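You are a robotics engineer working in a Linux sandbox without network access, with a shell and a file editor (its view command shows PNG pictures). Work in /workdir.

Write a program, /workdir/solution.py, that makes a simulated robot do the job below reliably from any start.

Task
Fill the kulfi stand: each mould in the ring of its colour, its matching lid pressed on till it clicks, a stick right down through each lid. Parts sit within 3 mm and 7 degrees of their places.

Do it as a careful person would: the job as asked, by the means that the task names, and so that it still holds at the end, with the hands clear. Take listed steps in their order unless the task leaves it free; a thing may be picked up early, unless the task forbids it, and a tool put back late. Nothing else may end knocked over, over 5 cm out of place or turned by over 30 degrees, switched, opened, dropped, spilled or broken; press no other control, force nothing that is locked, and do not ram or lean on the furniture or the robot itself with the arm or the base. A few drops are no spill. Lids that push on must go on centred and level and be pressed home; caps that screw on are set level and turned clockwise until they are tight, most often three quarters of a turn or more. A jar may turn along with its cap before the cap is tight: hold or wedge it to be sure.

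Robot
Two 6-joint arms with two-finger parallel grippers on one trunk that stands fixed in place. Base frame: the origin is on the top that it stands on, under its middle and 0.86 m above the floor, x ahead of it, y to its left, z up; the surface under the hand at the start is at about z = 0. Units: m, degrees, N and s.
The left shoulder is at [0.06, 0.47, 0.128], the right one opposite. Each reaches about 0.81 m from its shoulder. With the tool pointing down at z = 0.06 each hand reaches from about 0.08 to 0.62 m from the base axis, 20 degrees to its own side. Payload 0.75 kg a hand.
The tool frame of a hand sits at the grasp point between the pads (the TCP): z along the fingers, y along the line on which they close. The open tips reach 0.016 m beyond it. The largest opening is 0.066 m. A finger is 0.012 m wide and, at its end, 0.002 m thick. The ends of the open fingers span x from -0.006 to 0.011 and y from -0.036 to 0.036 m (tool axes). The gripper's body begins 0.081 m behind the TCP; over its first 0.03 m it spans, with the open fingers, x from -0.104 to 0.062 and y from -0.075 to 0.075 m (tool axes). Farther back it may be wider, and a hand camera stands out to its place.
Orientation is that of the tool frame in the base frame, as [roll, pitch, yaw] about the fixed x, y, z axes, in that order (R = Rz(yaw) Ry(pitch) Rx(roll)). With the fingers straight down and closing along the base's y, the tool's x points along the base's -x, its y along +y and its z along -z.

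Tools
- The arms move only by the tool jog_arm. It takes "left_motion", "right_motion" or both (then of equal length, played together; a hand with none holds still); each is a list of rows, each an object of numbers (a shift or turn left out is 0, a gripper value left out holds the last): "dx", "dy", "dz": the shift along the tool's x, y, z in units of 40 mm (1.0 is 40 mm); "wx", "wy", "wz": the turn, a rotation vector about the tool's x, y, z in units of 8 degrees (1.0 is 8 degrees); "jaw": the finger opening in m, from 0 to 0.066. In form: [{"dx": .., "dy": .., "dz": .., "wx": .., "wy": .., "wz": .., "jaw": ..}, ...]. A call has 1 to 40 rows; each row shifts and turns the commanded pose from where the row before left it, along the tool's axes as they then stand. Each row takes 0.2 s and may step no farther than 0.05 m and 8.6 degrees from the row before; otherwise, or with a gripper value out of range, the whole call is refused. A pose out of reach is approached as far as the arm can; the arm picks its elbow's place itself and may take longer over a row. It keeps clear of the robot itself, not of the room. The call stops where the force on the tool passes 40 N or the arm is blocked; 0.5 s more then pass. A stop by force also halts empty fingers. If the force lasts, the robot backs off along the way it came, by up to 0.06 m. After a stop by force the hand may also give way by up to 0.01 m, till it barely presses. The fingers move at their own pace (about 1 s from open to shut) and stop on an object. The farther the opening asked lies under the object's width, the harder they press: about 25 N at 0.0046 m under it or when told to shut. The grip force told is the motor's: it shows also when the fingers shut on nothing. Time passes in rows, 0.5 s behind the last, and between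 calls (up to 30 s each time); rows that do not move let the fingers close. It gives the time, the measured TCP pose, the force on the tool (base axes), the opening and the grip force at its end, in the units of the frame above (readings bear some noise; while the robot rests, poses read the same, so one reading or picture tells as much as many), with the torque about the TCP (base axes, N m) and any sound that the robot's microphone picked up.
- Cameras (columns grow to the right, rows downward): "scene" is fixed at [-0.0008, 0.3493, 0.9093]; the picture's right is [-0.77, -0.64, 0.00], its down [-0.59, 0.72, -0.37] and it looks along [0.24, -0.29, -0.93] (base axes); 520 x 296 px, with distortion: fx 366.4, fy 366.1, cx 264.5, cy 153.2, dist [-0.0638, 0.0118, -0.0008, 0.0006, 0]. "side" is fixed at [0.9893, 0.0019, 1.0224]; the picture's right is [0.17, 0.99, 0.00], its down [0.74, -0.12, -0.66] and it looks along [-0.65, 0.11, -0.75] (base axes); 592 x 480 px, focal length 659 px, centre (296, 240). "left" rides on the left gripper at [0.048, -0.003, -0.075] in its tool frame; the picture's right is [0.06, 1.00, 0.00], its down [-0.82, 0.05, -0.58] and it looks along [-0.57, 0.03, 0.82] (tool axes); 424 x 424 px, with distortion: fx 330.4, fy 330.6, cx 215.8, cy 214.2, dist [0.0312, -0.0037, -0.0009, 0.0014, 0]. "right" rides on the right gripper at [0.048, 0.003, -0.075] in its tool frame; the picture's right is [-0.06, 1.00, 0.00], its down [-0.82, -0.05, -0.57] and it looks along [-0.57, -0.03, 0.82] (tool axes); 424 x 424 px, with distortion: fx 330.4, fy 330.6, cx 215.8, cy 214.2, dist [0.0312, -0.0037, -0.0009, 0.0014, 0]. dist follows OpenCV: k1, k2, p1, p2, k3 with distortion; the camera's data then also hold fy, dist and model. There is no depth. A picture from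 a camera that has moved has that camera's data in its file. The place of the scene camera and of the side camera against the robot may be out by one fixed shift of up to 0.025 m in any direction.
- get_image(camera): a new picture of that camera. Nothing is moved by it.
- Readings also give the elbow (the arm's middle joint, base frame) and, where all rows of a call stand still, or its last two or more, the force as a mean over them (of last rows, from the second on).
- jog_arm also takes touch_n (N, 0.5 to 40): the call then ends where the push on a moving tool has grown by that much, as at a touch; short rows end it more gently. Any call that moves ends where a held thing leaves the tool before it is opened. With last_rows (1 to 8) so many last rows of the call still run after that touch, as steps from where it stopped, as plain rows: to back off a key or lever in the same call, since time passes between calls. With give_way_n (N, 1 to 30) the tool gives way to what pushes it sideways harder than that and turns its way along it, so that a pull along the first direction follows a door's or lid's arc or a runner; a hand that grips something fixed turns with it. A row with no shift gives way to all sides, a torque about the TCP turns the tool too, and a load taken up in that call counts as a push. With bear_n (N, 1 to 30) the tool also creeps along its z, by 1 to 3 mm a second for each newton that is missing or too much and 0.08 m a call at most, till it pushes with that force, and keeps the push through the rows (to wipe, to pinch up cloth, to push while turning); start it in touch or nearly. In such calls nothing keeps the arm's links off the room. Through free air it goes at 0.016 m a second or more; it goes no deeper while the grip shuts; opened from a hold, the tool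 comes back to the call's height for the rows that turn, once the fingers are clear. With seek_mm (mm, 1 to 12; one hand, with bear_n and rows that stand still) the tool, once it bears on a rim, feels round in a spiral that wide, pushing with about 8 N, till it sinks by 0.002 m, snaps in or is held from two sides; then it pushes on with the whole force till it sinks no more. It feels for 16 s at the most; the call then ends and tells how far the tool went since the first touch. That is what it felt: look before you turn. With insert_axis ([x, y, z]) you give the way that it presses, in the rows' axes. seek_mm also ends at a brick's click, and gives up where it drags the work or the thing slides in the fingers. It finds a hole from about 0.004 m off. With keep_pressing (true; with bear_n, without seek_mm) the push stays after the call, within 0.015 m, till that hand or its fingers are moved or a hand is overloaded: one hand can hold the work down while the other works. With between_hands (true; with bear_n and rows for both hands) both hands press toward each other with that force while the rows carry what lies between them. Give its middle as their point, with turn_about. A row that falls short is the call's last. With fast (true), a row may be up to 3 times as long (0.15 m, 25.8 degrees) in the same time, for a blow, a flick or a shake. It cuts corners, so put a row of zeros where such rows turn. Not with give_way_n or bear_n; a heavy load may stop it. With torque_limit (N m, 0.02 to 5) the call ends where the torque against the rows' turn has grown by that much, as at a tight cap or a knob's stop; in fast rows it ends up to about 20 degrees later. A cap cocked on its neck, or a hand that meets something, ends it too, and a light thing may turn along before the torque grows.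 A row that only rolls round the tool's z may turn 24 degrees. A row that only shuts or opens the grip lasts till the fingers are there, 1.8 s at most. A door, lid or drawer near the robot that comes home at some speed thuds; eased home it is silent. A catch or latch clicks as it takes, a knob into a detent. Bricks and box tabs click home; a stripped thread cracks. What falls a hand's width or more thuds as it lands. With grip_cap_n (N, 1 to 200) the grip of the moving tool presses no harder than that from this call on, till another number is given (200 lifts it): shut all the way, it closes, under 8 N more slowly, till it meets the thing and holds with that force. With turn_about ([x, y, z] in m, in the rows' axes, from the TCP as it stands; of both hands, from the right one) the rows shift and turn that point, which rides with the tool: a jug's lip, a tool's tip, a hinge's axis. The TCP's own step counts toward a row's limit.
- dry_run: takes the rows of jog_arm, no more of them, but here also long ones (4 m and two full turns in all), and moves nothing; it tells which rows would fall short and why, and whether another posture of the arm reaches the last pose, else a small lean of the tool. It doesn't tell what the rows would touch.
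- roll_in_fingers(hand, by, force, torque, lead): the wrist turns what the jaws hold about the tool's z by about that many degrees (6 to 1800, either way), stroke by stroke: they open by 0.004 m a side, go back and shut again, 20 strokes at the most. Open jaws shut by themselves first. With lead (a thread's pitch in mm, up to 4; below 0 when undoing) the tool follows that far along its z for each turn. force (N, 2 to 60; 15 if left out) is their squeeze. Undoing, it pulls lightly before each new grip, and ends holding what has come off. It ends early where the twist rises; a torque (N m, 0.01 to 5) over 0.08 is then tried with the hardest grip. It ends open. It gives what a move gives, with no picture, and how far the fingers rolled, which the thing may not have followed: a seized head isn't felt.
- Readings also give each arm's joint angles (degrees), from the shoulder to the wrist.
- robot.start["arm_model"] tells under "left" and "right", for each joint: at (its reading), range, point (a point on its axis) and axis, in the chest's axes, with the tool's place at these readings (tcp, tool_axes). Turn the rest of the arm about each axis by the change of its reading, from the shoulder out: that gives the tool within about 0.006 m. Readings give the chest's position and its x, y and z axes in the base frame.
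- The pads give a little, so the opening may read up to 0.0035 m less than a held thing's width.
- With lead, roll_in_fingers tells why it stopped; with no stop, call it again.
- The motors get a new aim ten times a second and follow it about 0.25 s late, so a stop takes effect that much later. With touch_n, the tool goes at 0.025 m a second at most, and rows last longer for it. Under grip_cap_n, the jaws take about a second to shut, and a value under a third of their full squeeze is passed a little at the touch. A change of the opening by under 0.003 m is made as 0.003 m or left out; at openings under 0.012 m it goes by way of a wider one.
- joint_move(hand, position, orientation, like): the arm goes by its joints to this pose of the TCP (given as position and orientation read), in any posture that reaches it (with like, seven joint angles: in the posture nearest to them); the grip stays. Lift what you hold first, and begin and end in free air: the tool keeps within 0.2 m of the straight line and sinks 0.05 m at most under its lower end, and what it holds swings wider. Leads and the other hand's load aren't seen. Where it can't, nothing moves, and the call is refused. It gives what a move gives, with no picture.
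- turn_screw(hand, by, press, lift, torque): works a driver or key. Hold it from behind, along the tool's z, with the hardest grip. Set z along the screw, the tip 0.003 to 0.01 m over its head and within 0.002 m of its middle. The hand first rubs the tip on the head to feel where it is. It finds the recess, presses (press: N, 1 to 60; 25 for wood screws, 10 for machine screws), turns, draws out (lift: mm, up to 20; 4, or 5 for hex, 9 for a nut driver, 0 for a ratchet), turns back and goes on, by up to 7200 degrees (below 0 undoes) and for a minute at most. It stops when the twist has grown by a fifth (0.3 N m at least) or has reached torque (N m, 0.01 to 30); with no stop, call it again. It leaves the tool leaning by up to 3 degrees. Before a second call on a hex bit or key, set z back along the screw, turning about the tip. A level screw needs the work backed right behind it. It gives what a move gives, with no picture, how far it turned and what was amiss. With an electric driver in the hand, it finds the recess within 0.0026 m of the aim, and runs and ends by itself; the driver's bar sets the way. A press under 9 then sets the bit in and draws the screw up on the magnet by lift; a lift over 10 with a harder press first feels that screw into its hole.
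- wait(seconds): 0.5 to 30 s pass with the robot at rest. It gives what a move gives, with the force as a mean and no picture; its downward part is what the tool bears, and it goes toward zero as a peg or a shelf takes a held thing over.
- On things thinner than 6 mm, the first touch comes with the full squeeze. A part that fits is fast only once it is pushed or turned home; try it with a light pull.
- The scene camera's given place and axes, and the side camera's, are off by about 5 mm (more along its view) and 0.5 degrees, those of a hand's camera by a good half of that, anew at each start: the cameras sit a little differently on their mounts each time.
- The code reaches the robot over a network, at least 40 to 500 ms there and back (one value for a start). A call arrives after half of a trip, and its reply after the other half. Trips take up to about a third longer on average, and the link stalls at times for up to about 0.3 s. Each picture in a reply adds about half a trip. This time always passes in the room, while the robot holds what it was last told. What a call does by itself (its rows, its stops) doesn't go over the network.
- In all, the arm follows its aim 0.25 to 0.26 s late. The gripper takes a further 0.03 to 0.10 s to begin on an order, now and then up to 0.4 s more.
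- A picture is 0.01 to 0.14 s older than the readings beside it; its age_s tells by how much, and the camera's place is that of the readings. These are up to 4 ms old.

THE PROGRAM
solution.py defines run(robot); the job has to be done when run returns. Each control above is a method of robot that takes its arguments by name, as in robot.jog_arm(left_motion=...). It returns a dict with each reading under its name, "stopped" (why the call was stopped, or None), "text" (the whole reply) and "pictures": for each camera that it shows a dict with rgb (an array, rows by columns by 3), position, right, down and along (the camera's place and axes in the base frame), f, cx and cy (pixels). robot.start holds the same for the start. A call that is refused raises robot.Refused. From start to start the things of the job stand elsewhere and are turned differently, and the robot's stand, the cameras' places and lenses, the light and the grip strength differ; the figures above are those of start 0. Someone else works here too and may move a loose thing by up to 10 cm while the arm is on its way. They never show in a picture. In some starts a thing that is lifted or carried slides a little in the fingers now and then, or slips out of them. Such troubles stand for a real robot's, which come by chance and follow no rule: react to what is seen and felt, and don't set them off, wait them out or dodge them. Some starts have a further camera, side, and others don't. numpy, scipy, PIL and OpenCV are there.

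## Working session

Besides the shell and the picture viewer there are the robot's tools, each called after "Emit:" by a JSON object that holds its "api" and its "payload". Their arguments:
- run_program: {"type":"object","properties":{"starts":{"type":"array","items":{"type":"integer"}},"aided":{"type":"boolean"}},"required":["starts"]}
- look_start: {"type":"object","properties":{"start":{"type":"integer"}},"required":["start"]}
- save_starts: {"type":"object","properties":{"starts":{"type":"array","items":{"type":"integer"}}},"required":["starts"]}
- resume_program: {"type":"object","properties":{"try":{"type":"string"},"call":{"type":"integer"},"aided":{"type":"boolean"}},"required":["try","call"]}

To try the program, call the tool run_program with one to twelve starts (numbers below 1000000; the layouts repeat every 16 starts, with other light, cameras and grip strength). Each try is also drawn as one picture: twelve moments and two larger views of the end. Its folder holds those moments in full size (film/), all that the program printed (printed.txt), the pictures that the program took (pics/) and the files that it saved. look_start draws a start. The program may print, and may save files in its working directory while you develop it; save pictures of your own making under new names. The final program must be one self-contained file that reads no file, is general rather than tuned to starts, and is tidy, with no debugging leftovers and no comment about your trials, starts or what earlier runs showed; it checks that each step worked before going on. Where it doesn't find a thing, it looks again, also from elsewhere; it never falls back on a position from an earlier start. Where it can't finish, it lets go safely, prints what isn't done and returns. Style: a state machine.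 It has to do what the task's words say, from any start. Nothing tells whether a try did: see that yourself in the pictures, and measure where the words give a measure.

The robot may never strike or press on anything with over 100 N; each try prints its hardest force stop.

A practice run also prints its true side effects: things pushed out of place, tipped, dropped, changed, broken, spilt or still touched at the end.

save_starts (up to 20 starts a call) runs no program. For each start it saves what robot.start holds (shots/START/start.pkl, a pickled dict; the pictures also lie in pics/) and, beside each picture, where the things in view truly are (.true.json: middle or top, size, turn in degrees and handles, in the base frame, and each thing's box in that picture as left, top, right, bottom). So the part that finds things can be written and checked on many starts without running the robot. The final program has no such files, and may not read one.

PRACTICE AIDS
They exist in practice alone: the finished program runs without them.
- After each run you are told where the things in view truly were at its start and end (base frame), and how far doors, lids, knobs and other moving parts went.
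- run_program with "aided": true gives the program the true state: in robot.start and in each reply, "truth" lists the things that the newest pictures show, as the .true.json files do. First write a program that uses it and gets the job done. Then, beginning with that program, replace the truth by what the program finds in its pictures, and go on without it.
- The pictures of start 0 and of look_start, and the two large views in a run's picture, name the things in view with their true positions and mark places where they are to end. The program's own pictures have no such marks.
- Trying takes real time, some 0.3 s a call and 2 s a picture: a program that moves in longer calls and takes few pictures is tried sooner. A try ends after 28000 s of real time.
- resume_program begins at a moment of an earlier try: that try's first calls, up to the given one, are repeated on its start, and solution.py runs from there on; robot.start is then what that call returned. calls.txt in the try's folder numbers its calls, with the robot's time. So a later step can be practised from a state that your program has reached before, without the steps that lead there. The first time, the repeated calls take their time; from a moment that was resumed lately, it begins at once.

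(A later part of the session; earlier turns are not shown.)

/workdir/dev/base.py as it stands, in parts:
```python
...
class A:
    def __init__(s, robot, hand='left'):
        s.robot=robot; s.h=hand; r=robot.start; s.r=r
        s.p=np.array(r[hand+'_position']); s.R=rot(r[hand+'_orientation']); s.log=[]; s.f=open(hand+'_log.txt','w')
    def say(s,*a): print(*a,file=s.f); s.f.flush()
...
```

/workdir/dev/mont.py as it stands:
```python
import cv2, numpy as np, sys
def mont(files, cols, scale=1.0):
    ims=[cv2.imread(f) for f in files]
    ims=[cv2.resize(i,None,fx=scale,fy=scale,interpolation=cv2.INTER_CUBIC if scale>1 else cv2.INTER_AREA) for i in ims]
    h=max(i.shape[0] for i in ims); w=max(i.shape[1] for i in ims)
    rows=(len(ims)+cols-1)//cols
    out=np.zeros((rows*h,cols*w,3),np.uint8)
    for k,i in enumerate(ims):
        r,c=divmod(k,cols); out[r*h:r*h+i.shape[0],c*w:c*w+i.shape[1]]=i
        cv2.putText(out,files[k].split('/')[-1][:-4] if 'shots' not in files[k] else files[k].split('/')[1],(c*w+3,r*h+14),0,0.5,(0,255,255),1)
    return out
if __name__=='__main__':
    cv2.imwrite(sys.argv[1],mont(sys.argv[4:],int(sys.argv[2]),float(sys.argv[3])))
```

```bash
cd /workdir; cut -c1-210 runs/003_start0/left_log.txt | grep cmd; python3 dev/mont.py dev/m1.png 5 0.9 runs/003_start0/pics/0{04..42}_left.png 2>/dev/null || python3 dev/mont.py dev/m1.png 5 0.9 $(ls runs/003_start0/pics/*_left.png | tail -19)
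```

```text
cmd [0.26   0.1993 0.2   ] err [3.5 1.6 3.4] rot [-0.  -0.4 -0.2] F [-0.1, -0.4, 1.3] gap 0.066 0.0 q [53.1, -4.1, 0.0, 99.5, -0.3, 84.4, 52.9] None 6.2 {}
cmd [0.26   0.1993 0.16  ] err [1.8 0.9 1.4] rot [ 0.2 -0.6 -0.1] F [-1.5, 1.6, -0.1] gap 0.066 0.1 q [47.1, 3.5, 0.0, 99.8, 10.4, 86.8, 45.5] None 7.7 {}
cmd [0.28   0.1993 0.14  ] err [ 2.6 -0.5 -3.4] rot [ 0.9  0.5 -0.2] F [2.5, -4.2, 0.2] gap 0.066 0.1 q [50.7, 1.6, 0.0, 105.8, -0.2, 73.5, 50.5] None 9.1 {}
cmd [0.2    0.1993 0.25  ] err [ 1.  -2.8 -7.2] rot [ 1.1 -0.  -0.3] F [0.6, -0.4, -1.3] gap 0.066 0.1 q [63.0, -9.2, 0.0, 97.5, -0.4, 92.7, 62.6] None 11.0 {}
cmd [0.24   0.1193 0.18  ] err [ 0.   2.2 -0.4] rot [ 0.7 -0.2 -0.3] F [-2.3, 4.0, -1.0] gap 0.066 0.1 q [62.9, 7.2, 0.0, 90.2, -0.4, 83.1, 62.6] None 12.6 {}
cmd [0.26   0.2793 0.18  ] err [ 2.5 -1.1 -3.8] rot [0.7 0.1 0.2] F [3.8, -3.0, 1.9] gap 0.066 0.1 q [43.8, -13.8, 0.0, 114.9, -0.4, 79.5, 44.0] None 14.7 {}
cmd [0.28   0.2793 0.18  ] err [-2.2  2.   0.1] rot [ 0.1 -0.1  0.3] F [-2.0, 2.1, -1.3] gap 0.066 0.1 q [41.0, -12.5, 0.0, 112.9, -0.2, 79.6, -3.7] None 16.9 {}
cmd [0.32   0.2993 0.18  ] err [-3.7  0.8 -0.3] rot [ 0.2 -0.2 -0.1] F [-2.7, 2.1, -1.5] gap 0.066 0.1 q [33.7, -8.9, 0.0, 109.3, -0.3, 79.6, -56.4] None 19.2 {}
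cmd [0.32   0.1993 0.16  ] err [ 1.2  3.1 -0.4] rot [ 0.4 -0.3 -0.1] F [-2.1, 3.6, -1.8] gap 0.066 0.0 q [46.0, 4.1, 0.0, 98.1, -0.5, 77.9, -44.0] None 20.9 {}
cmd [0.36   0.2793 0.18  ] err [ 1.5 -1.9 -3.9] rot [0.6 0.5 0. ] F [1.2, 0.0, -0.7] gap 0.066 0.0 q [32.8, 1.0, 0.0, 98.8, -0.4, 80.9, -102.2] None 23.1 {}
cmd [0.38   0.1993 0.18  ] err [1.6 0.6 1.4] rot [ 0.3 -0.   0.1] F [-3.0, 3.3, -2.1] gap 0.066 0.1 q [40.1, 12.2, 0.0, 83.1, -0.3, 84.8, -129.8] None 25.2 {}
cmd [0.32   0.2593 0.18  ] err [ 2.6 -2.8 -4.4] rot [ 0.4  0.1 -0.3] F [3.3, -3.1, 0.6] gap 0.066 0.2 q [47.2, 6.2, 0.0, 94.7, -13.8, 94.2, -42.3] None 28.4 {}
cmd [0.27   0.2393 0.16  ] err [ 1.   1.4 -3.2] rot [ 0.8  0.  -0.3] F [3.0, -2.9, 0.4] gap 0.066 0.0 q [48.2, -16.2, 0.0, 122.1, -1.5, 59.7, 3.3] None 31.1 {}
cmd [0.28   0.1393 0.18  ] err [-1.   3.6 -0.6] rot [ 0.8 -0.4 -0.1] F [-2.4, 3.2, -2.1] gap 0.066 0.1 q [56.6, 7.4, 0.0, 90.0, -0.7, 83.0, 101.6] None 34.5 {}
cmd [0.32   0.0993 0.18  ] err [-1.1  1.4 -1.1] rot [ 0.6 -0.3 -0.3] F [-3.2, 4.9, -2.1] gap 0.066 0.0 q [55.2, 18.7, 0.0, 74.1, -0.5, 87.5, 144.9] None 36.8 {}
cmd [0.32   0.1393 0.18  ] err [ 0.  -2.1 -7.2] rot [ 1.2  0.2 -0.4] F [3.6, -3.8, 0.7] gap 0.066 0.1 q [45.8, 4.0, 0.0, 97.7, 14.6, 65.3, 130.8] None 38.2 {}
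cmd [0.26   0.1993 0.2   ] err [ 2.4 -2.4 -3.2] rot [ 0.5 -0.1  0. ] F [2.0, -3.5, -0.2] gap 0.066 0.0 q [53.7, -3.1, 0.0, 99.7, -0.3, 83.8, 53.7] None 41.9 {}
cmd [0.2    0.1993 0.13  ] err [-0.8 -0.7 -0.9] rot [ 0.9 -0.2  0.1] F [-0.1, -2.0, 1.0] gap 0.066 0.1 q [78.8, -9.9, 0.0, 124.4, -27.8, 64.2, 90.6] None 43.5 {}
cmd [0.24   0.2493 0.13  ] err [-0.4 -1.6 -1. ] rot [ 0.6 -0.5 -0.1] F [2.8, -1.6, -0.5] gap 0.066 0.0 q [57.9, -21.4, 0.0, 133.4, -12.7, 51.2, 34.2] None 45.4 {}
```

View /workdir/dev/m1.png

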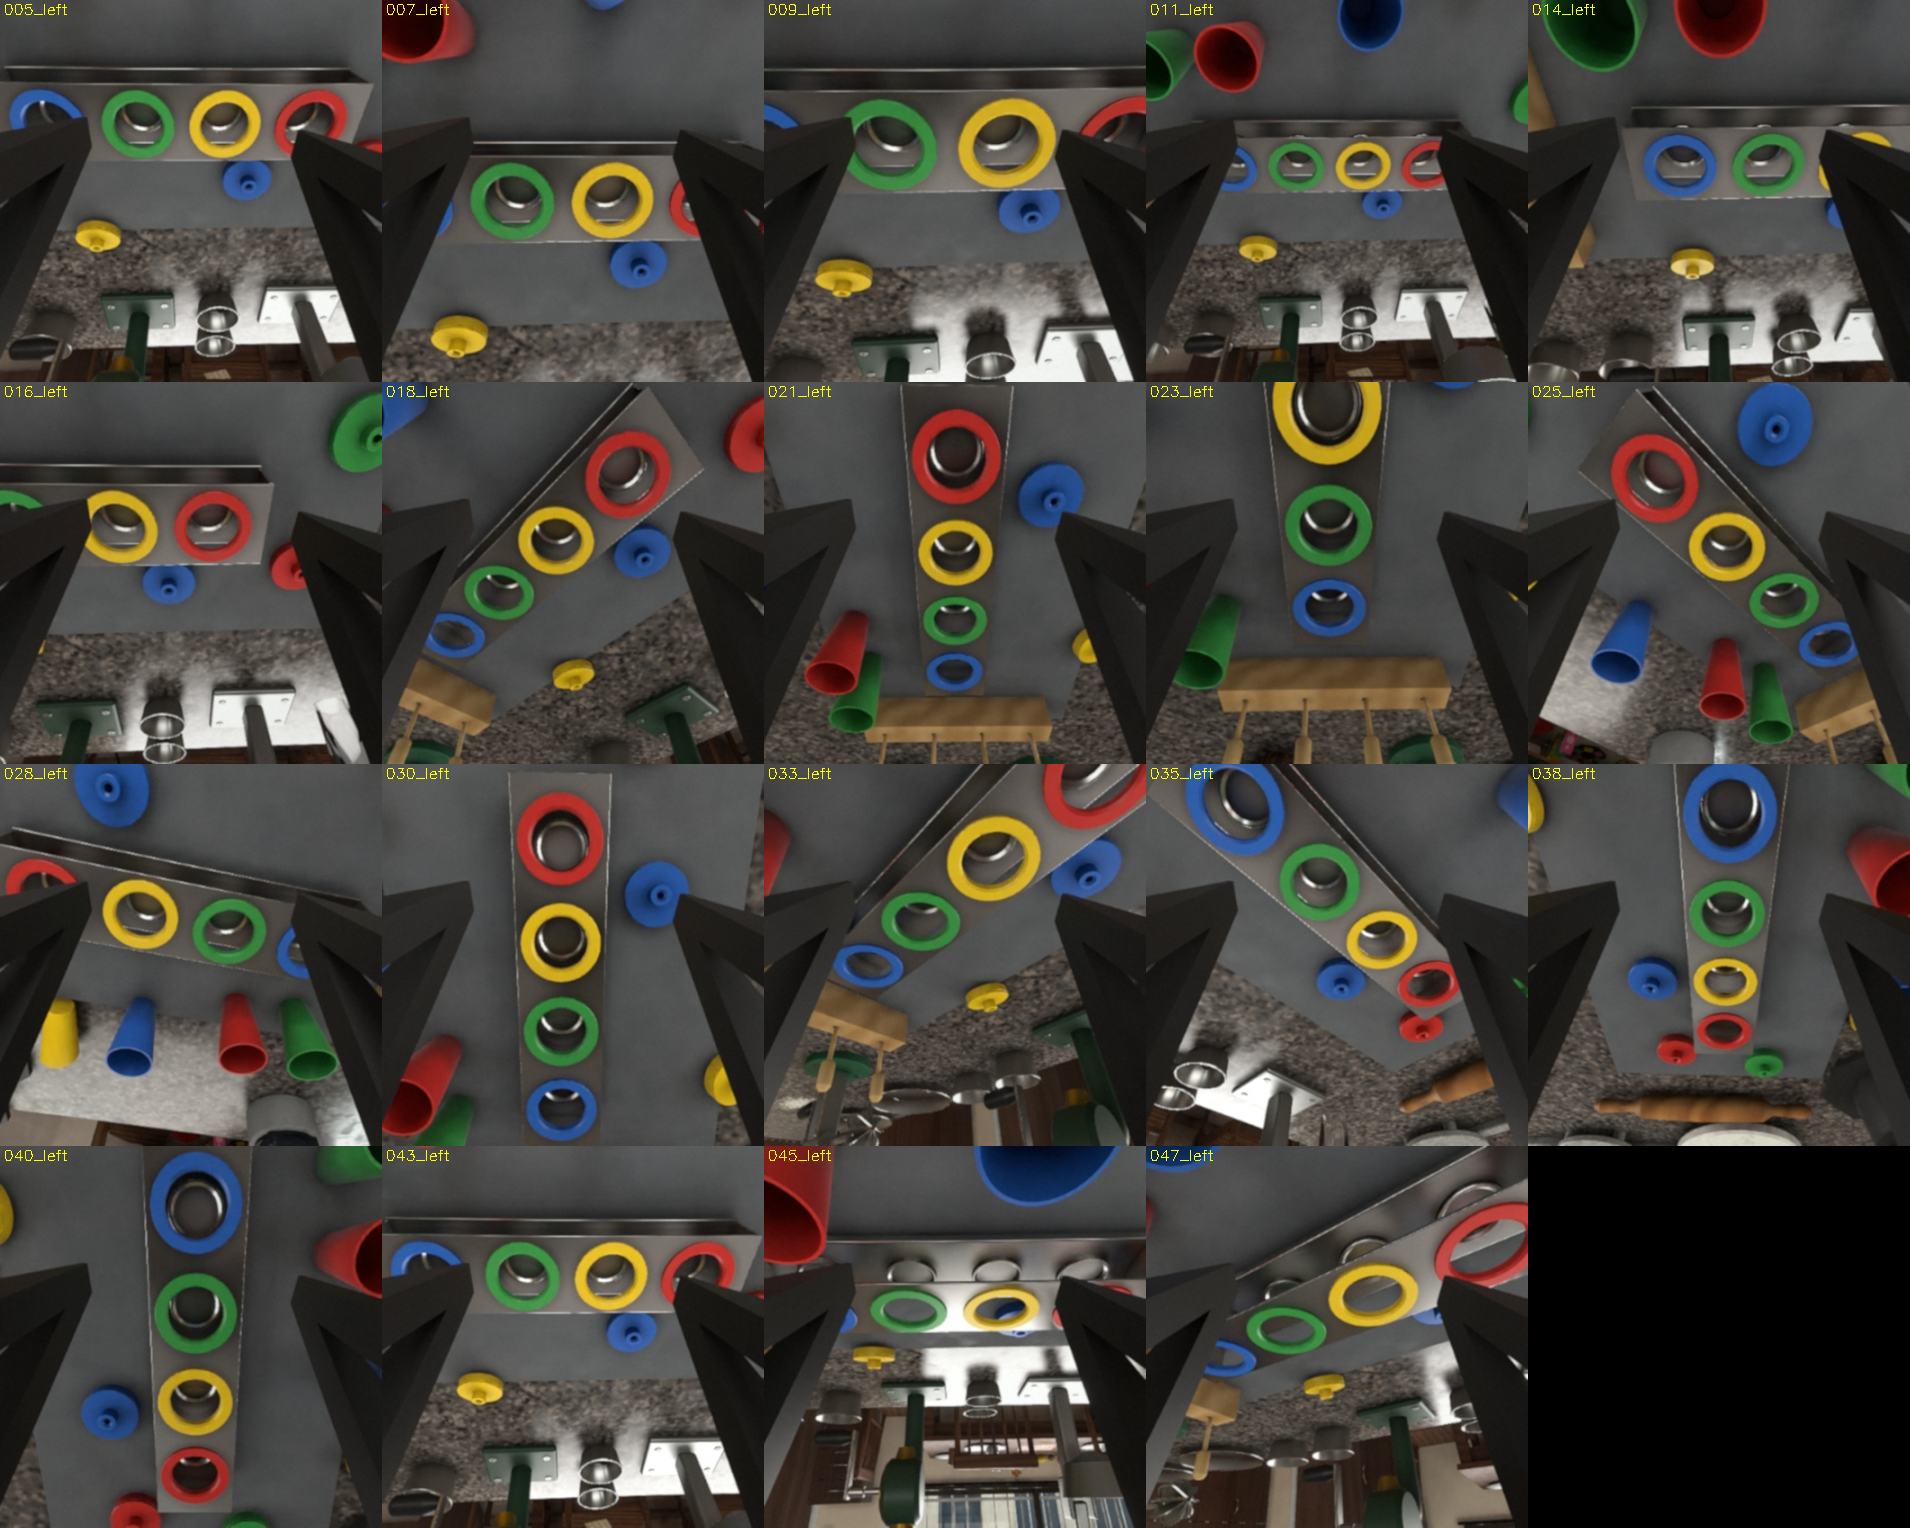

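```bash
cd /workdir; python3 - <<'E'
import cv2, numpy as np
def crop(f,x0,y0,w,h,s): 
    i=cv2.imread(f)[y0:y0+h,x0:x0+w]; return cv2.resize(i,(480,480),interpolation=cv2.INTER_CUBIC)
P='runs/003_start0/pics/'
a=[crop(P+'023_left.png',150,304,120,120,4),crop(P+'007_left.png',25,304,120,120,4),crop(P+'025_left.png',215,0,120,120,4),crop(P+'047_left.png',180,100,140,140,4),
   crop(P+'028_left.png',20,250,180,170,4),crop(P+'045_left.png',0,300,124,124,4),crop('shots/1/pics/000_right.png',140,60,220,220,4),crop('shots/1/pics/000_side.png',310,200,120,120,4)]
cv2.imwrite('dev/m1.png',np.vstack([np.hstack(a[:4]),np.hstack(a[4:])]))
import json,pickle
for cam in ('scene','left','side'):
  print(cam)
  for col in ('red','yellow','green','blue','stick'):
    out=[]
    for s in range(16):
        im=pickle.load(open(f'shots/{s}/start.pkl','rb'))['pictures'][cam]['rgb']
        for t in json.load(open(f'shots/{s}/pics/000_{cam}.true.json'))['things']:
            if t['name']==col+' mould lid' or (col=='stick' and 'stick' in t['name']):
                l,tp,r,b=t['box']
                if l<0 or tp<0 or r>im.shape[1] or b>im.shape[0]: continue
                c=im[tp:b+1,l:r+1].reshape(-1,3); h=cv2.cvtColor(c[None].astype(np.float32)/255,cv2.COLOR_RGB2HSV)[0]
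                ch=h[:,1]*h[:,2]; m=ch>0.7*ch.max()
                if ch.max()<0.15: continue
                hh=(h[m,0]+30)%360-30
                out.append([np.median(hh),np.median(h[m,1]),np.median(h[m,2])])
    if out: out=np.array(out); print('  ',col,len(out),np.round(np.percentile(out,[0,10,50,90,100],axis=0).T,2).tolist())
E
```

```text
scene
   red 16 [[0.86, 1.35, 2.01, 2.57, 3.13], [0.72, 0.73, 0.75, 0.79, 0.8], [0.5, 0.61, 0.67, 0.74, 0.77]]
   yellow 16 [[42.33, 44.88, 47.54, 48.82, 48.89], [0.58, 0.72, 0.83, 0.85, 0.88], [0.6, 0.73, 0.81, 0.91, 1.0]]
   green 16 [[119.1, 123.83, 127.73, 129.87, 130.43], [0.47, 0.54, 0.58, 0.59, 0.61], [0.36, 0.43, 0.49, 0.56, 0.56]]
   blue 16 [[217.64, 217.82, 218.47, 219.94, 222.26], [0.46, 0.54, 0.7, 0.73, 0.74], [0.47, 0.5, 0.61, 0.68, 0.69]]Traceback (most recent call last):
  File "<stdin>", line 17, in <module>
KeyError: 'box'
```

View /workdir/dev/m1.png

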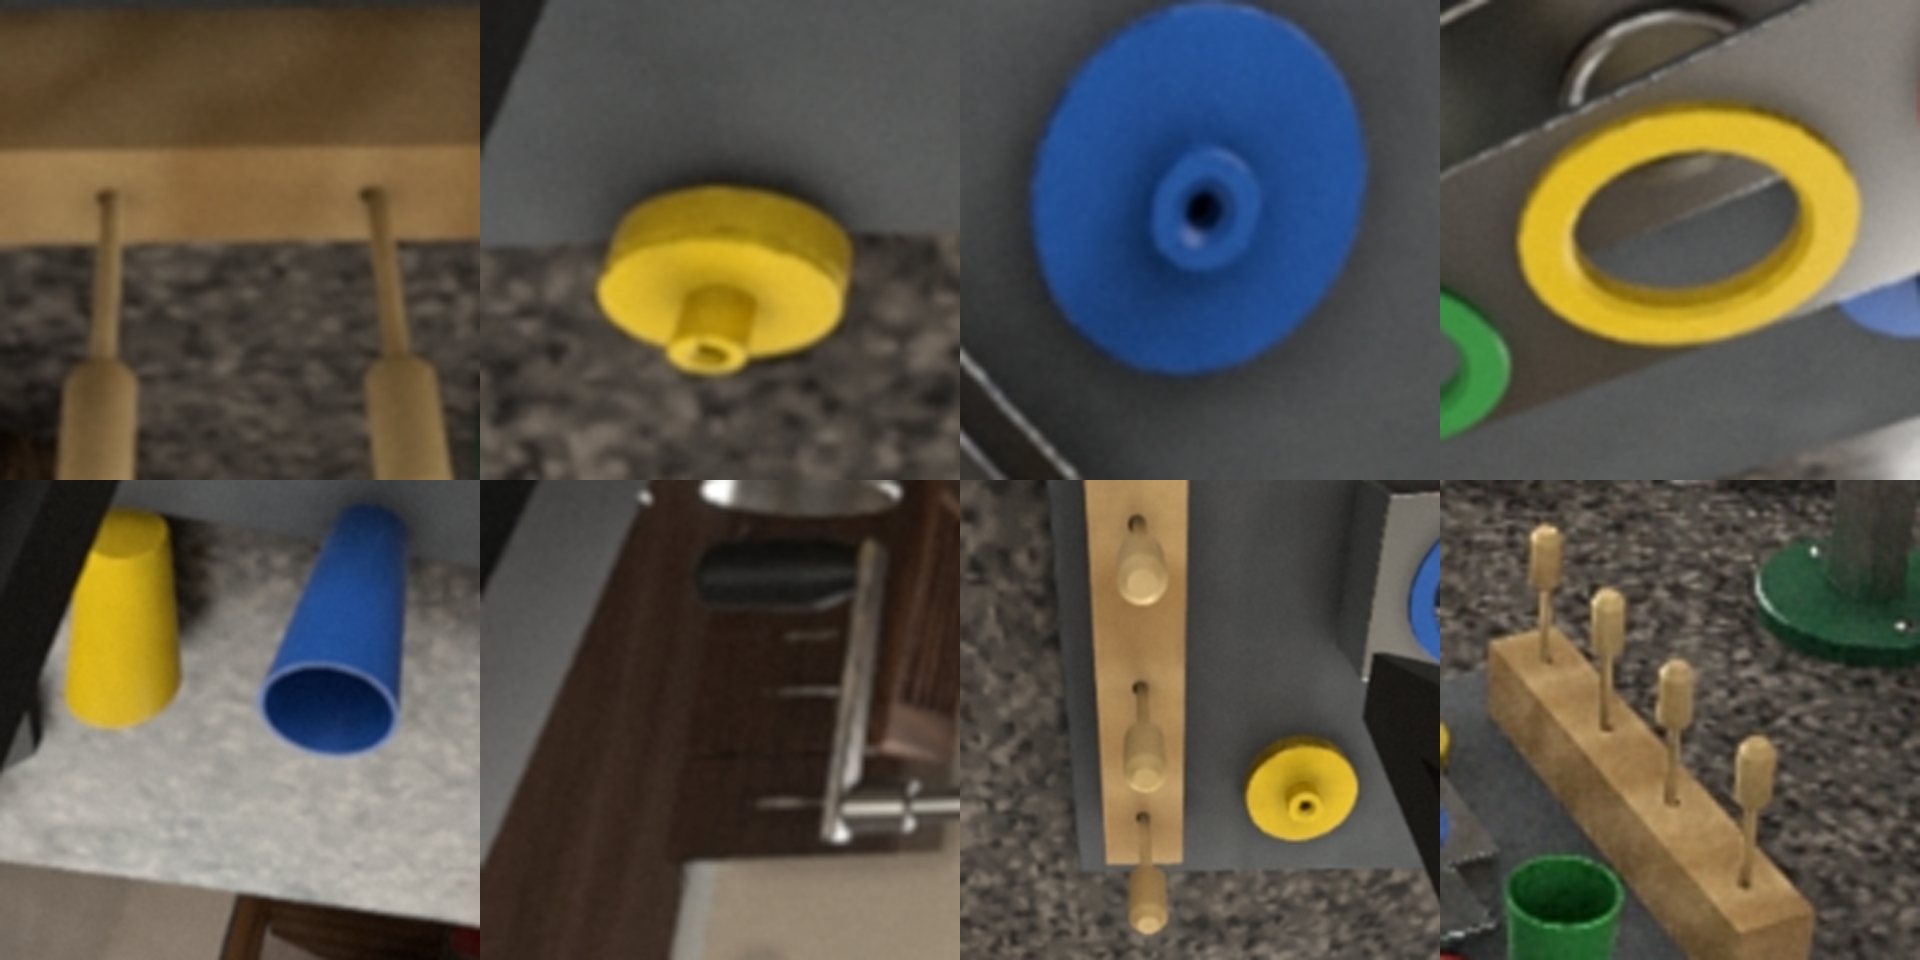

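```bash
cd /workdir; cat > dev/vis.py <<'E'
import numpy as np, cv2, pickle
from scipy.spatial.transform import Rotation as Ro
from scipy.optimize import least_squares
from scipy.ndimage import map_coordinates
HUE={'red':(2,14),'yellow':(48,9),'green':(128,22),'blue':(218,14)}
def unit(v): return v/np.linalg.norm(v)
def rv(w): return Ro.from_rotvec(w).as_matrix()
def ortho(M):
    u,_,v=np.linalg.svd(M); return u@v
class View:
    def __init__(s,pic):
        s.rgb=pic['rgb'].astype(np.float32); s.h,s.w=s.rgb.shape[:2]
        s.c=np.array(pic['position'],float); s.R=ortho(np.column_stack([pic['right'],pic['down'],pic['along']]))
        s.c0,s.R0=s.c.copy(),s.R.copy()
        s.f=np.array([pic['f'],pic.get('fy',pic['f'])]); s.pp=np.array([pic['cx'],pic['cy']])-0.5*0
        s.d=np.array(pic.get('dist',[0]*5),float)
        r,g,b=np.moveaxis(s.rgb,2,0)
        s.ch={'red':r-np.maximum(g,b),'yellow':np.minimum(r,g)-b,'green':g-np.maximum(r,b),'blue':b-np.maximum(r,g)*0.5-r*0.5,'wood':r-b}
        s.hsv=cv2.cvtColor(cv2.GaussianBlur(s.rgb,(0,0),0.8)/255,cv2.COLOR_RGB2HSV)
    def mask(s,col):
        h,t=HUE[col]; dh=np.abs((s.hsv[...,0]-h+180)%360-180)
        return ((dh<t)&(s.hsv[...,1]>(0.55 if col in('yellow','red') else 0.38))&(s.hsv[...,2]>0.12)).astype(np.uint8)
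    def pix(s,X):
        x=X[...,0]/X[...,2]; y=X[...,1]/X[...,2]; r2=x*x+y*y; k1,k2,p1,p2,k3=s.d
        k=1+r2*(k1+r2*(k2+r2*k3))
        return np.stack([x*k+2*p1*x*y+p2*(r2+2*x*x),y*k+p1*(r2+2*y*y)+2*p2*x*y],-1)*s.f+s.pp
    def project(s,P): return s.pix((np.asarray(P)-s.c)@s.R)
    def ray(s,uv):
        K=np.array([[s.f[0],0,s.pp[0]],[0,s.f[1],s.pp[1]],[0,0,1]])
        n=cv2.undistortPoints(np.asarray(uv,float).reshape(-1,1,2),K,s.d).reshape(-1,2)
        d=np.column_stack([n,np.ones(len(n))])@s.R.T
        return d/np.linalg.norm(d,axis=1)[:,None]
    def on_plane(s,uv,z):
        d=s.ray(uv); return s.c+d*((z-s.c[2])/d[:,2])[:,None]
def frame(a):
    a=unit(np.asarray(a,float)); u=unit(np.cross([0,1,0] if abs(a[1])<0.9 else [1,0,0],a)); return np.column_stack([u,np.cross(a,u),a])
def circle(r,h,n=48):
    t=np.arange(n)*2*np.pi/n; return np.column_stack([r*np.cos(t),r*np.sin(t),np.full(n,h)])
def edges(img,uv,nrm,reach,least=12):
    """falling edge of img along nrm"""
    t=np.arange(-reach-3,reach+3.01,0.5); P=uv[:,None]+nrm[:,None]*t[None,:,None]
    tan=np.column_stack([-nrm[:,1],nrm[:,0]])[:,None]
    v=sum(map_coordinates(img,[(P+k*tan)[...,1],(P+k*tan)[...,0]],order=1,cval=np.nan) for k in(-1,0,1))/3
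    g=v[:,:-4]-v[:,4:]; tg=t[2:-2]
    gg=np.nan_to_num(g,nan=-1e3); core=np.abs(tg)<=reach
    i=np.argmax(np.where(core,gg,-1e4),1); k=np.arange(len(uv))
    idx=i[:,None]+np.arange(-3,4); w=np.clip(gg[k[:,None],idx]-0.5*gg[k,i][:,None],0,None)
    off=(w*tg[idx]).sum(1)/np.maximum(w.sum(1),1e-9)
    ok=(gg[k,i]>least)&(gg[k[:,None],idx].min(1)>-500)&(gg[k,i]>=gg[k,i-1])&(gg[k,i]>=gg[k,i+1])
    return uv+nrm*off[:,None],ok,gg[k,i]
def show(v,pts,scale=2,img=None):
    im=img if img is not None else cv2.resize(v.rgb[...,::-1].astype(np.uint8),None,fx=scale,fy=scale,interpolation=cv2.INTER_CUBIC)
    for p,c in pts:
        for q in p:
            if np.all(np.isfinite(q)) and np.abs(q).max()<5000: cv2.circle(im,tuple(np.round(((q+0.5)*scale-0.5)*8).astype(int).tolist()),8,c,-1,cv2.LINE_AA,3)
    return im
def finger_mask(v):
    m=(cv2.GaussianBlur(v.rgb,(0,0),1).max(2)<58).astype(np.uint8)
    return m
E
cat > dev/ba.py <<'E'
import sys; sys.path.insert(0,'dev')
from vis import *
COL=['blue','green','yellow','red']
def ring_pts(v,cen,ro,ri,zt,zb):
    out=[]
    for r,sg in((ro,1),(ri,-1)):
        X=circle(r,0,64); n=X/r
        toward=((v.c-(cen+X))*n).sum(1)*sg>0
        kind=np.column_stack([n[:,0],n[:,1],np.full(64,sg),toward])
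        out.append(kind)
    return np.vstack(out)
def model(kind,cen,g):
    r=np.where(kind[:,2]>0,g[0],g[1]); z=np.where(kind[:,3]>0,np.where(kind[:,2]>0,0.055-g[2],0.055-g[3]),0.055)
    return np.column_stack([cen[0]+r*kind[:,0],cen[1]+r*kind[:,1],z])
FP=[np.array([[0,115],[115,120],[120,180],[0,424]]),np.array([[424,130],[305,130],[300,190],[424,424]])]
def load(run,y0):
    L=pickle.load(open(run+'/left_log.pkl','rb')); V=[]
    for e in L:
        v=View(e['pic']); v.e=e; v.y0=y0; V.append(v)
    return V
def cens(v,g): return [np.array([0.32,v.y0+(k-1.5)*g[4],0.055]) for k in range(4)]
def setpose(v,x): v.c=v.c0+x[:3]; v.R=rv(x[3:])@v.R0
def gather(v,g,reach):
    obs=[]; fm=np.zeros((424,424),np.uint8); cv2.fillPoly(fm,FP,1)
    for k,(col,cen) in enumerate(zip(COL,cens(v,g))):
        kind=ring_pts(v,cen,*g[:4]); X=model(kind,cen,g); uv=v.project(X)
        t=np.column_stack([-kind[:,1],kind[:,0],0*kind[:,0]]); d=v.project(X+1e-4*t)-uv; n=np.column_stack([d[:,1],-d[:,0]]); n/=np.linalg.norm(n,axis=1)[:,None]
        o=v.project(X+1e-4*np.column_stack([kind[:,0],kind[:,1],0*kind[:,0]])*kind[:,2:3])-uv; n*=np.sign((n*o).sum(1))[:,None]
        e,ok,_=edges(v.ch[col],uv,n,reach); ee=np.clip(np.nan_to_num(e),0,423).astype(int); ok&=fm[ee[:,1],ee[:,0]]==0
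        obs.append((kind[ok],e[ok],n[ok]))
    return obs
def res(v,x,g,obs):
    setpose(v,x); return np.concatenate([((v.project(model(kd,c,g))-e)*n).sum(1) for (kd,e,n),c in zip(obs,cens(v,g))])
def coarse(v,g):
    best=None
    masks=[cv2.GaussianBlur(v.mask(c).astype(np.float32),(0,0),3) for c in COL]
    uv=[v.project(c+circle((g[0]+g[1])/2,0,24)) for c in cens(v,g)]; uc=[v.project(c+circle(0.006,0,24)) for c in cens(v,g)]
    for du in range(-50,51,3):
        for dv in range(-50,51,3):
            sc=sum(map_coordinates(m,[u[:,1]+dv,u[:,0]+du],order=0).sum()-map_coordinates(m,[w[:,1]+dv,w[:,0]+du],order=0).sum() for m,u,w in zip(masks,uv,uc))
            if best is None or sc>best[0]: best=(sc,du,dv)
    return np.r_[0,0,0,v.R0@np.array([best[2],-best[1],0])/v.f[0]]
if __name__=='__main__':
    g=np.array([0.0275,0.0185,0.003,0.004,0.066])
    V=load('runs/003_start0',0.2)+load('runs/003_start12',0.2)+load('runs/003_start10',0.3)
    for v in V:
        v.x=coarse(v,g)
        for reach in(10,8,5,3):
            setpose(v,v.x); v.obs=gather(v,g,reach)
            v.x=least_squares(lambda x:np.r_[res(v,x,g,v.obs),x[:3]/0.01,x[3:]/0.08],v.x,loss='soft_l1',f_scale=0.5,x_scale=0.01).x
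    for it in range(3):
        for v in V: setpose(v,v.x); v.obs=gather(v,g,3)
        # Gauss-Newton with shared geometry
        for _ in range(4):
            N=len(V); H=np.zeros((6*N+5,6*N+5)); b=np.zeros(6*N+5)
            for i,v in enumerate(V):
                p=np.r_[v.x,g]; f=lambda p:res(v,p[:6],p[6:],v.obs); r=f(p); J=np.column_stack([(f(p+1e-6*e)-r)/1e-6 for e in np.eye(11)])
                w=1/(1+(r/0.4)**2); idx=np.r_[6*i:6*i+6,6*N:6*N+5]; H[np.ix_(idx,idx)]+=J.T@(J*w[:,None]); b[idx]+=J.T@(r*w)
                H[6*i+np.arange(3),6*i+np.arange(3)]+=1/0.02**2; b[6*i:6*i+3]+=v.x[:3]/0.02**2
            H[-1,-1]+=1e14
            d=-np.linalg.solve(H,b); g=g+d[-5:]
            for i,v in enumerate(V): v.x=v.x+d[6*i:6*i+6]
        print(np.round(g*1000,2))
    for i,v in enumerate(V):
        r=res(v,v.x,g,v.obs); tcp=np.array(v.e['r']['left_position']); t=v.c+rv(v.x[3:])@(tcp-v.c0)-tcp
        print(i,len(r),'rms %.2f'%np.median(np.abs(r)),'cam',np.round(v.x[:3]*1000,1),'rot',np.round(np.degrees(v.x[3:]),2),'tcp',np.round(t*1000,1))
    pickle.dump([(v.e['r'],v.c0,v.R0,v.c,v.R,len(res(v,v.x,g,v.obs))) for v in V],open('dev/ba.pkl','wb'))
E
python3 dev/ba.py
```

```text
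[27.22 18.83  0.37  5.27 66.  ]
[27.24 18.83  0.29  5.25 66.  ]
[27.24 18.83  0.28  5.24 66.  ]
0 330 rms 0.12 cam [ 9.8  2.7 -9.9] rot [ 1.97 -0.9  -2.39] tcp [11.1  3.3 -9. ]
1 255 rms 0.14 cam [ 7.5  2.7 -9.8] rot [ 1.65 -0.64 -2.73] tcp [ 8.6  3.8 -9.4]
2 213 rms 0.10 cam [ 7.9  2.6 -8. ] rot [ 2.05 -0.8  -2.75] tcp [ 9.2  3.1 -7.2]
3 319 rms 0.11 cam [ 12.6   2.4 -11. ] rot [ 1.84 -1.17 -2.14] tcp [14.3  3.  -9.9]
4 246 rms 0.10 cam [10.2  5.5 -8.8] rot [ 1.72 -1.12 -2.52] tcp [11.9  5.6 -7.7]
5 208 rms 0.12 cam [ 9.6  1.2 -8.8] rot [ 1.98 -0.58 -2.6 ] tcp [10.5  1.6 -8.2]
6 445 rms 0.12 cam [10.2 -3.3 -7.5] rot [ 2.05 -0.34 -2.55] tcp [ 9.3 -2.1 -8.4]
7 512 rms 0.19 cam [ 4.  -7.3 -7.4] rot [ 1.95 -0.77 -2.57] tcp [ 3.  -4.8 -8.9]
8 338 rms 0.27 cam [ 2.9 -5.  -6.3] rot [ 1.98 -1.46 -2.63] tcp [ 2.7 -2.5 -7.8]
9 464 rms 0.15 cam [-4.6 -7.9 -5.9] rot [ 1.88 -1.48 -2.61] tcp [-4.1 -4.  -7.8]
10 273 rms 0.11 cam [-6.9 -4.7 -6.7] rot [ 1.99 -1.37 -2.42] tcp [-5.5 -0.1 -8.1]
11 512 rms 0.21 cam [ 3.7 -5.2 -7.2] rot [ 1.78 -0.71 -2.45] tcp [ 4.1 -2.6 -7.7]
12 404 rms 0.15 cam [10.7 -3.1 -6. ] rot [ 2.27 -0.9  -2.62] tcp [ 9.7 -2.8 -7. ]
13 446 rms 0.13 cam [ 5.8  6.9 -9.9] rot [ 1.88 -0.8  -2.5 ] tcp [ 8.4  7.9 -8.2]
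14 498 rms 0.10 cam [-0.9  7.  -9.8] rot [ 1.76 -1.05 -2.25] tcp [ 2.4  9.4 -8.3]
15 512 rms 0.13 cam [ -2.8   3.8 -12.8] rot [ 2.03 -1.4  -2.73] tcp [  0.4   7.  -12. ]
16 305 rms 0.13 cam [ 9.5  2.5 -9.7] rot [ 2.03 -0.96 -2.41] tcp [10.9  3.1 -8.7]
17 242 rms 0.19 cam [15.6  1.3 -1.7] rot [ 2.14 -0.82 -2.27] tcp [16.4  0.2 -0.5]
18 363 rms 0.20 cam [14.  -0.9 -3.6] rot [ 2.18 -0.71 -2.81] tcp [13.  -1.9 -4.1]
19 255 rms 0.15 cam [ 3.7  0.4 -4.2] rot [-0.43  1.44 -0.76] tcp [ 1.8 -0.8 -5.4]
20 272 rms 0.15 cam [ 3.4  1.5 -3.1] rot [-1.16  1.2  -0.62] tcp [ 1.6 -0.6 -3.7]
21 197 rms 0.13 cam [ 3.3  1.5 -2.3] rot [-0.63  1.48 -0.53] tcp [ 1.3  0.2 -3.5]
22 360 rms 0.13 cam [ 5.9  0.6 -5.2] rot [-0.35  1.59 -0.97] tcp [ 3.8 -0.6 -6.5]
23 254 rms 0.09 cam [ 5.4  4.9 -3.4] rot [-0.56  1.65 -0.92] tcp [ 3.2  3.4 -4.8]
24 231 rms 0.15 cam [ 3.6 -0.6 -3.3] rot [-0.97  1.41 -0.82] tcp [ 1.7 -2.6 -4.5]
25 460 rms 0.16 cam [ 4.5 -2.  -3.5] rot [-0.95  1.91 -0.7 ] tcp [ 1.6 -3.7 -4.1]
26 512 rms 0.16 cam [ 1.4 -3.3 -5.2] rot [-0.92  1.31 -0.79] tcp [-1.  -4.5 -4.4]
27 340 rms 0.18 cam [ 1.2 -0.2 -4.6] rot [-0.52  1.28 -0.75] tcp [-1.1 -1.  -4.2]
28 465 rms 0.15 cam [-3.3 -2.9 -4.5] rot [-0.73  0.38 -0.89] tcp [-4.3 -3.4 -3.8]
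29 291 rms 0.12 cam [-4.6 -1.3 -4.3] rot [-0.23  0.31 -1.06] tcp [-5.2 -0.7 -4. ]
30 512 rms 0.16 cam [ 0.5 -1.  -5.8] rot [-0.61  1.71 -0.54] tcp [-2.3 -2.  -5.7]
31 411 rms 0.18 cam [ 4.2 -0.9 -3.1] rot [-0.42  1.55 -0.64] tcp [ 2.  -1.9 -4. ]
32 492 rms 0.16 cam [ 2.4  4.  -4.1] rot [-0.54  1.24 -0.88] tcp [ 1.3  2.8 -5.1]
33 502 rms 0.13 cam [-0.3  4.9 -4.8] rot [-0.42  0.92 -0.96] tcp [-0.8  4.4 -5.2]
34 512 rms 0.16 cam [-0.2  3.1 -4.4] rot [-0.59  0.25 -0.67] tcp [-0.3  2.2 -4.6]
35 256 rms 0.12 cam [ 4.2  0.8 -4. ] rot [-0.52  1.57 -0.75] tcp [ 2.2 -0.5 -5.3]
36 260 rms 0.19 cam [ 6.8  3.1 -1.7] rot [ 0.56  1.65 -0.37] tcp [ 5.4  3.1 -3.8]
37 346 rms 0.26 cam [ 5.4 -0.  -1.6] rot [-0.07  1.67 -0.52] tcp [ 3.4 -0.6 -3.4]
38 264 rms 0.12 cam [ 6.3  1.  -2.4] rot [-0.45  2.16  0.41] tcp [ 3.4  0.7 -4.2]
39 277 rms 0.14 cam [ 5.7  1.5 -1.6] rot [-0.77  1.83  0.46] tcp [ 3.   0.6 -2.5]
40 206 rms 0.14 cam [ 5.2  1.4 -0.8] rot [-0.54  2.03  0.74] tcp [ 2.5  1.2 -2.5]
41 362 rms 0.10 cam [ 8.6  2.  -2.6] rot [-0.25  2.42  0.08] tcp [ 5.4  1.8 -4.5]
42 263 rms 0.10 cam [ 7.4  5.3 -1.1] rot [-0.26  2.39  0.4 ] tcp [ 4.2  5.3 -3.1]
43 241 rms 0.13 cam [ 5.6 -1.9 -2.1] rot [-0.89  1.8   0.51] tcp [ 3.2 -2.7 -3.6]
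44 456 rms 0.14 cam [ 6.  -3.  -2.6] rot [-1.12  1.94  0.53] tcp [ 3.7 -4.2 -3.2]
45 512 rms 0.15 cam [ 0.9 -4.3 -4.8] rot [-1.45  0.95  0.51] tcp [ 0.1 -6.2 -3.6]
46 332 rms 0.21 cam [ 0.6 -0.5 -3.8] rot [-0.99  1.21  0.63] tcp [-0.5 -1.8 -3. ]
47 482 rms 0.14 cam [-4.3 -3.  -4. ] rot [-1.57  0.2   0.41] tcp [-4.3 -5.3 -2.9]
48 294 rms 0.12 cam [-5.6  0.8 -3.2] rot [-1.34  0.6   0.36] tcp [-6.3 -1.3 -2.4]
49 512 rms 0.16 cam [ 0.6 -1.3 -5.8] rot [-0.99  1.31  0.72] tcp [-1.2 -2.8 -5.5]
50 400 rms 0.15 cam [ 5.4 -2.2 -1.4] rot [-0.89  1.88  0.6 ] tcp [ 3.8 -2.7 -2.3]
51 502 rms 0.12 cam [ 4.8  5.4 -1.6] rot [-0.48  2.34  0.43] tcp [ 1.4  5.  -3.2]
52 509 rms 0.14 cam [ 1.   7.4 -2.4] rot [-0.7   2.02  0.48] tcp [-2.1  6.4 -2.8]
53 512 rms 0.12 cam [ 1.8  5.2 -2.8] rot [-1.07  1.77  0.21] tcp [-0.9  3.6 -3. ]
54 259 rms 0.13 cam [ 7.2  0.8 -1.7] rot [-0.38  2.4   0.47] tcp [ 3.9  0.7 -3.7]
55 258 rms 0.13 cam [8.8 3.1 1.5] rot [0.5  2.64 1.24] tcp [ 6.4  5.2 -1.9]
56 336 rms 0.21 cam [ 6.5 -1.5  0.4] rot [-0.63  2.25  0.77] tcp [ 4.8 -1.3 -1.6]
```

```bash
cd /workdir; sed -i 's/g=np.array(\[0.0275,0.0185,0.003,0.004,0.066\])/g=np.array([0.028,0.0194,0.0005,0.005,0.068])/' dev/ba.py; python3 dev/ba.py | head -3; cat > dev/kin.py <<'E'
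import numpy as np
from scipy.spatial.transform import Rotation as Ro
def Rx(a): c,s=np.cos(a),np.sin(a); return np.array([[1,0,0],[0,c,-s],[0,s,c]])
def Ry(a): c,s=np.cos(a),np.sin(a); return np.array([[c,0,s],[0,1,0],[-s,0,c]])
def Rz(a): c,s=np.cos(a),np.sin(a); return np.array([[c,-s,0],[s,c,0],[0,0,1]])
SH=np.array([0.06,0.47,0.128]); TOOL=np.array([[0,0,1.],[0,1,0],[-1,0,0]])
def fk(q,full=False):
    R1=Rz(-q[0]); R2=R1@Ry(q[1]); el=SH+R2@[0.06,0,0.3]; R3=R2@Ry(q[2]-np.pi/2); wr=el+R3@[0.3,0,0]
    R4=R3@Rx(-q[3]); R5=R4@Ry(q[4]); R6=R5@Rx(-q[5]); p=wr+R6@[0.2,0,0]
    if full: return p,R6@TOOL,[(SH,-R1[:,2]),(SH,R1[:,1]),(el,R1[:,1]),(wr,-R3[:,0]),(wr,R4[:,1]),(wr,-R5[:,0])]
    return p,R6@TOOL
def ik(p,R):
    w=p-0.2*R[:,2]-SH; q1=-np.arctan2(w[1],w[0]); r=np.hypot(w[0],w[1]); d=np.linalg.norm(w); a=np.hypot(.06,.3); b=.3
    if d>a+b or d<0.05: return None
    off=np.arctan2(.06,.3)
    q2=np.pi/2-np.arctan2(w[2],r)-np.arccos((a*a+d*d-b*b)/(2*a*d))-off
    q3=np.pi+off-np.arccos((a*a+b*b-d*d)/(2*a*b))
    M=(Rz(-q1)@Ry(q2+q3-np.pi/2)).T@R@TOOL.T
    q5=np.arccos(np.clip(M[0,0],-1,1)); q4=-np.arctan2(M[1,0],-M[2,0]); q6=-np.arctan2(M[0,1],M[0,2])
    return np.array([q1,q2,q3,q4,q5,q6])
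E
cat > dev/em.py <<'E'
import sys; sys.path.insert(0,'dev')
from kin import *; from vis import *
D=pickle.load(open('dev/ba.pkl','rb'))
def rot(rpy): return Ro.from_euler('xyz', rpy, degrees=True).as_matrix()
def grav(q):
    p,R,J=fk(q,True); el=J[2][0]; wr=J[3][0]
    ms=[(0.8,(SH+el)/2,1),(0.7,(el+wr)/2,2),(0.9,wr+0.1*R[:,2]-0.01*R[:,0],5)]
    return np.array([sum(np.cross(c-o,[0,0,-9.81*m])@a for m,c,last in ms if last>=j) for j,(o,a) in enumerate(J)])
for s in range(3):
    S=D[19*s:19*s+19]; Q=[];C=[]
    for r,c0,R0,c,Rc,n in S:
        p,R=np.array(r['left_position']),rot(r['left_orientation']); q=ik(p,R); Q.append(q); C.append((R.T@(c0-p),R.T@R0))
    if s==0: print(np.round(np.degrees(Q[1]),1),S[1][0]['left_joint angles'], np.round(np.std([c[0] for c in C],0)*1000,2),np.mean([c[0] for c in C],0))
    G=[grav(q) for q in Q]
    for name,use in(('off+cam',[1,1,0,0,0]),('+world',[1,1,1,0,0]),('+grav',[1,1,1,1,0]),('+gain',[1,1,1,1,1])):
        def f(x,prior=True):
            out=[]
            for (r,c0,R0,c,Rc,n),q,(ct,cR),g in zip(S,Q,C,G):
                p0,Rf=fk(q); ct=Rf.T@(c0-p0); cR=Rf.T@R0
                p,R=fk(q+x[:6]*use[0]+use[3]*x[15:21]*g+use[4]*x[21:27]*(q-np.mean(Q,0))); cc=p+R@(ct+x[6:9])+x[12:15]*use[2]; RR=R@rv(x[9:12])@cR
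                tgt=np.array([0.32,0.2+0.1*(s==2),0.055]); 
                e=(RR@Rc.T@(tgt-c)+cc)-tgt
                out.append(np.r_[e/0.001,Ro.from_matrix(RR@Rc.T).as_rotvec()/0.005])
            out=np.array(out)
            if not prior: return out
            return np.r_[out.ravel(),x[:6]/0.04,x[6:9]/0.003,x[9:12]/0.006,x[12:15]/0.003,x[15:21]/0.02,x[21:27]/0.02]
        x=least_squares(f,np.zeros(27),x_scale=0.01).x; o=f(x,False)
        print(s,name,'pos rms',np.round(o[:,:3].std(0),2),'rot',np.round(np.degrees(o[:,3:].std(0)*0.005),2),'off',np.round(np.degrees(x[:6]),2),'cam',np.round(x[6:9]*1e3,1),np.round(np.degrees(x[9:12]),2),'w',np.round(x[12:15]*1e3,1))
        if use[3]: print('      k',np.round(np.degrees(x[15:21]),2),'gain',np.round(x[21:27],3))
E
python3 dev/em.py
```

```text
[28.06 19.41  0.31  5.4  68.  ]
[28.06 19.4   0.29  5.4  68.  ]
[28.06 19.4   0.28  5.4  68.  ]
[47.1  3.3 99.9 10.4 86.8 45.6] [47.1, 3.5, 0.0, 99.8, 10.4, 86.8, 45.5] [0.25 0.25 0.18] [ 0.04748124 -0.00272387 -0.07568571]
0 off+cam pos rms [0.5  0.47 0.62] rot [0.21 0.33 0.07] off [ 0.4   0.4  -0.37 -1.92  0.61 -1.79] cam [-4.7  0.7  2. ] [-0.25  0.24  0.04] w [0. 0. 0.]
0 +world pos rms [0.19 0.15 0.19] rot [0.2  0.31 0.09] off [ 0.63 -0.17  0.57 -1.94  0.27 -1.54] cam [-4.4  0.4  1.7] [-0.24  0.25  0.03] w [ 3.5 -1.8  1.1]
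0 +grav pos rms [0.24 0.2  0.2 ] rot [0.19 0.28 0.07] off [ 0.64 -0.23  0.48 -1.97  0.36 -1.54] cam [-4.5  0.5  3.3] [-0.24  0.21  0.03] w [ 3.5 -2.   2.3]
      k [-0.    0.    0.01  0.74  0.38 -0.  ] gain [0. 0. 0. 0. 0. 0.]
0 +gain pos rms [0.21 0.18 0.21] rot [0.19 0.26 0.08] off [ 0.69  0.22 -0.19 -1.97  0.3  -1.48] cam [-4.2  0.5  3. ] [-0.23  0.24  0.03] w [ 3.  -0.9  2.5]
      k [ 0.   -0.04  0.14  0.22 -0.09  0.  ] gain [-0.007 -0.001 -0.003 -0.008 -0.005 -0.001]
1 off+cam pos rms [0.22 0.21 0.29] rot [0.2  0.28 0.07] off [-0.6   0.06 -0.05  1.29  0.33 -1.57] cam [-0.4  0.3 -1.6] [0.22 0.25 0.03] w [0. 0. 0.]
1 +world pos rms [0.16 0.15 0.29] rot [0.19 0.27 0.07] off [-0.4  -0.03  0.29  1.29  0.09 -1.38] cam [-0.3  0.1 -1.1] [0.22 0.24 0.03] w [1.5 0.3 1.7]
1 +grav pos rms [0.16 0.14 0.28] rot [0.19 0.25 0.07] off [-0.4  -0.06  0.3   1.27  0.18 -1.39] cam [-0.5  0.1  0.3] [0.23 0.21 0.03] w [1.4 0.3 2.6]
      k [ 0.    0.01 -0.03  0.48  0.54 -0.01] gain [0. 0. 0. 0. 0. 0.]
1 +gain pos rms [0.16 0.13 0.27] rot [0.19 0.24 0.08] off [-0.39 -0.04  0.06  1.28  0.19 -1.37] cam [-0.4  0.1  0.3] [0.23 0.23 0.03] w [1.2 0.7 2.6]
      k [-0.    0.02  0.01  0.1   0.39 -0.  ] gain [-0.002 -0.002 -0.    -0.006 -0.001  0.   ]
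2 off+cam pos rms [0.4  0.25 0.46] rot [0.25 0.32 0.07] off [-1.05  0.25 -0.46  1.77  1.02 -0.81] cam [-2.2  1.  -1.8] [-0.27  0.36  0.01] w [0. 0. 0.]
2 +world pos rms [0.21 0.22 0.32] rot [0.21 0.3  0.06] off [-0.39  0.02  0.1   1.8   0.7  -0.2 ] cam [-1.9  0.2 -1.8] [-0.28  0.35  0.  ] w [3.6 2.2 1.7]
2 +grav pos rms [0.27 0.21 0.3 ] rot [0.2  0.25 0.07] off [-0.38  0.49 -0.04  1.8   0.78 -0.19] cam [-2.1  0.2  0.3] [-0.26  0.28  0.  ] w [2.5 3.  3.2]
      k [ 0.   -0.07 -0.05  0.41  0.55  0.  ] gain [0. 0. 0. 0. 0. 0.]
2 +gain pos rms [0.3  0.15 0.32] rot [0.19 0.25 0.06] off [-0.41  0.39  0.15  1.81  0.82 -0.21] cam [-2.   0.2  0.3] [-0.26  0.31  0.  ] w [2.7 2.7 3. ]
      k [ 0.   -0.06 -0.1  -0.18  0.69  0.  ] gain [ 0.001 -0.002 -0.003 -0.01  -0.     0.   ]
```

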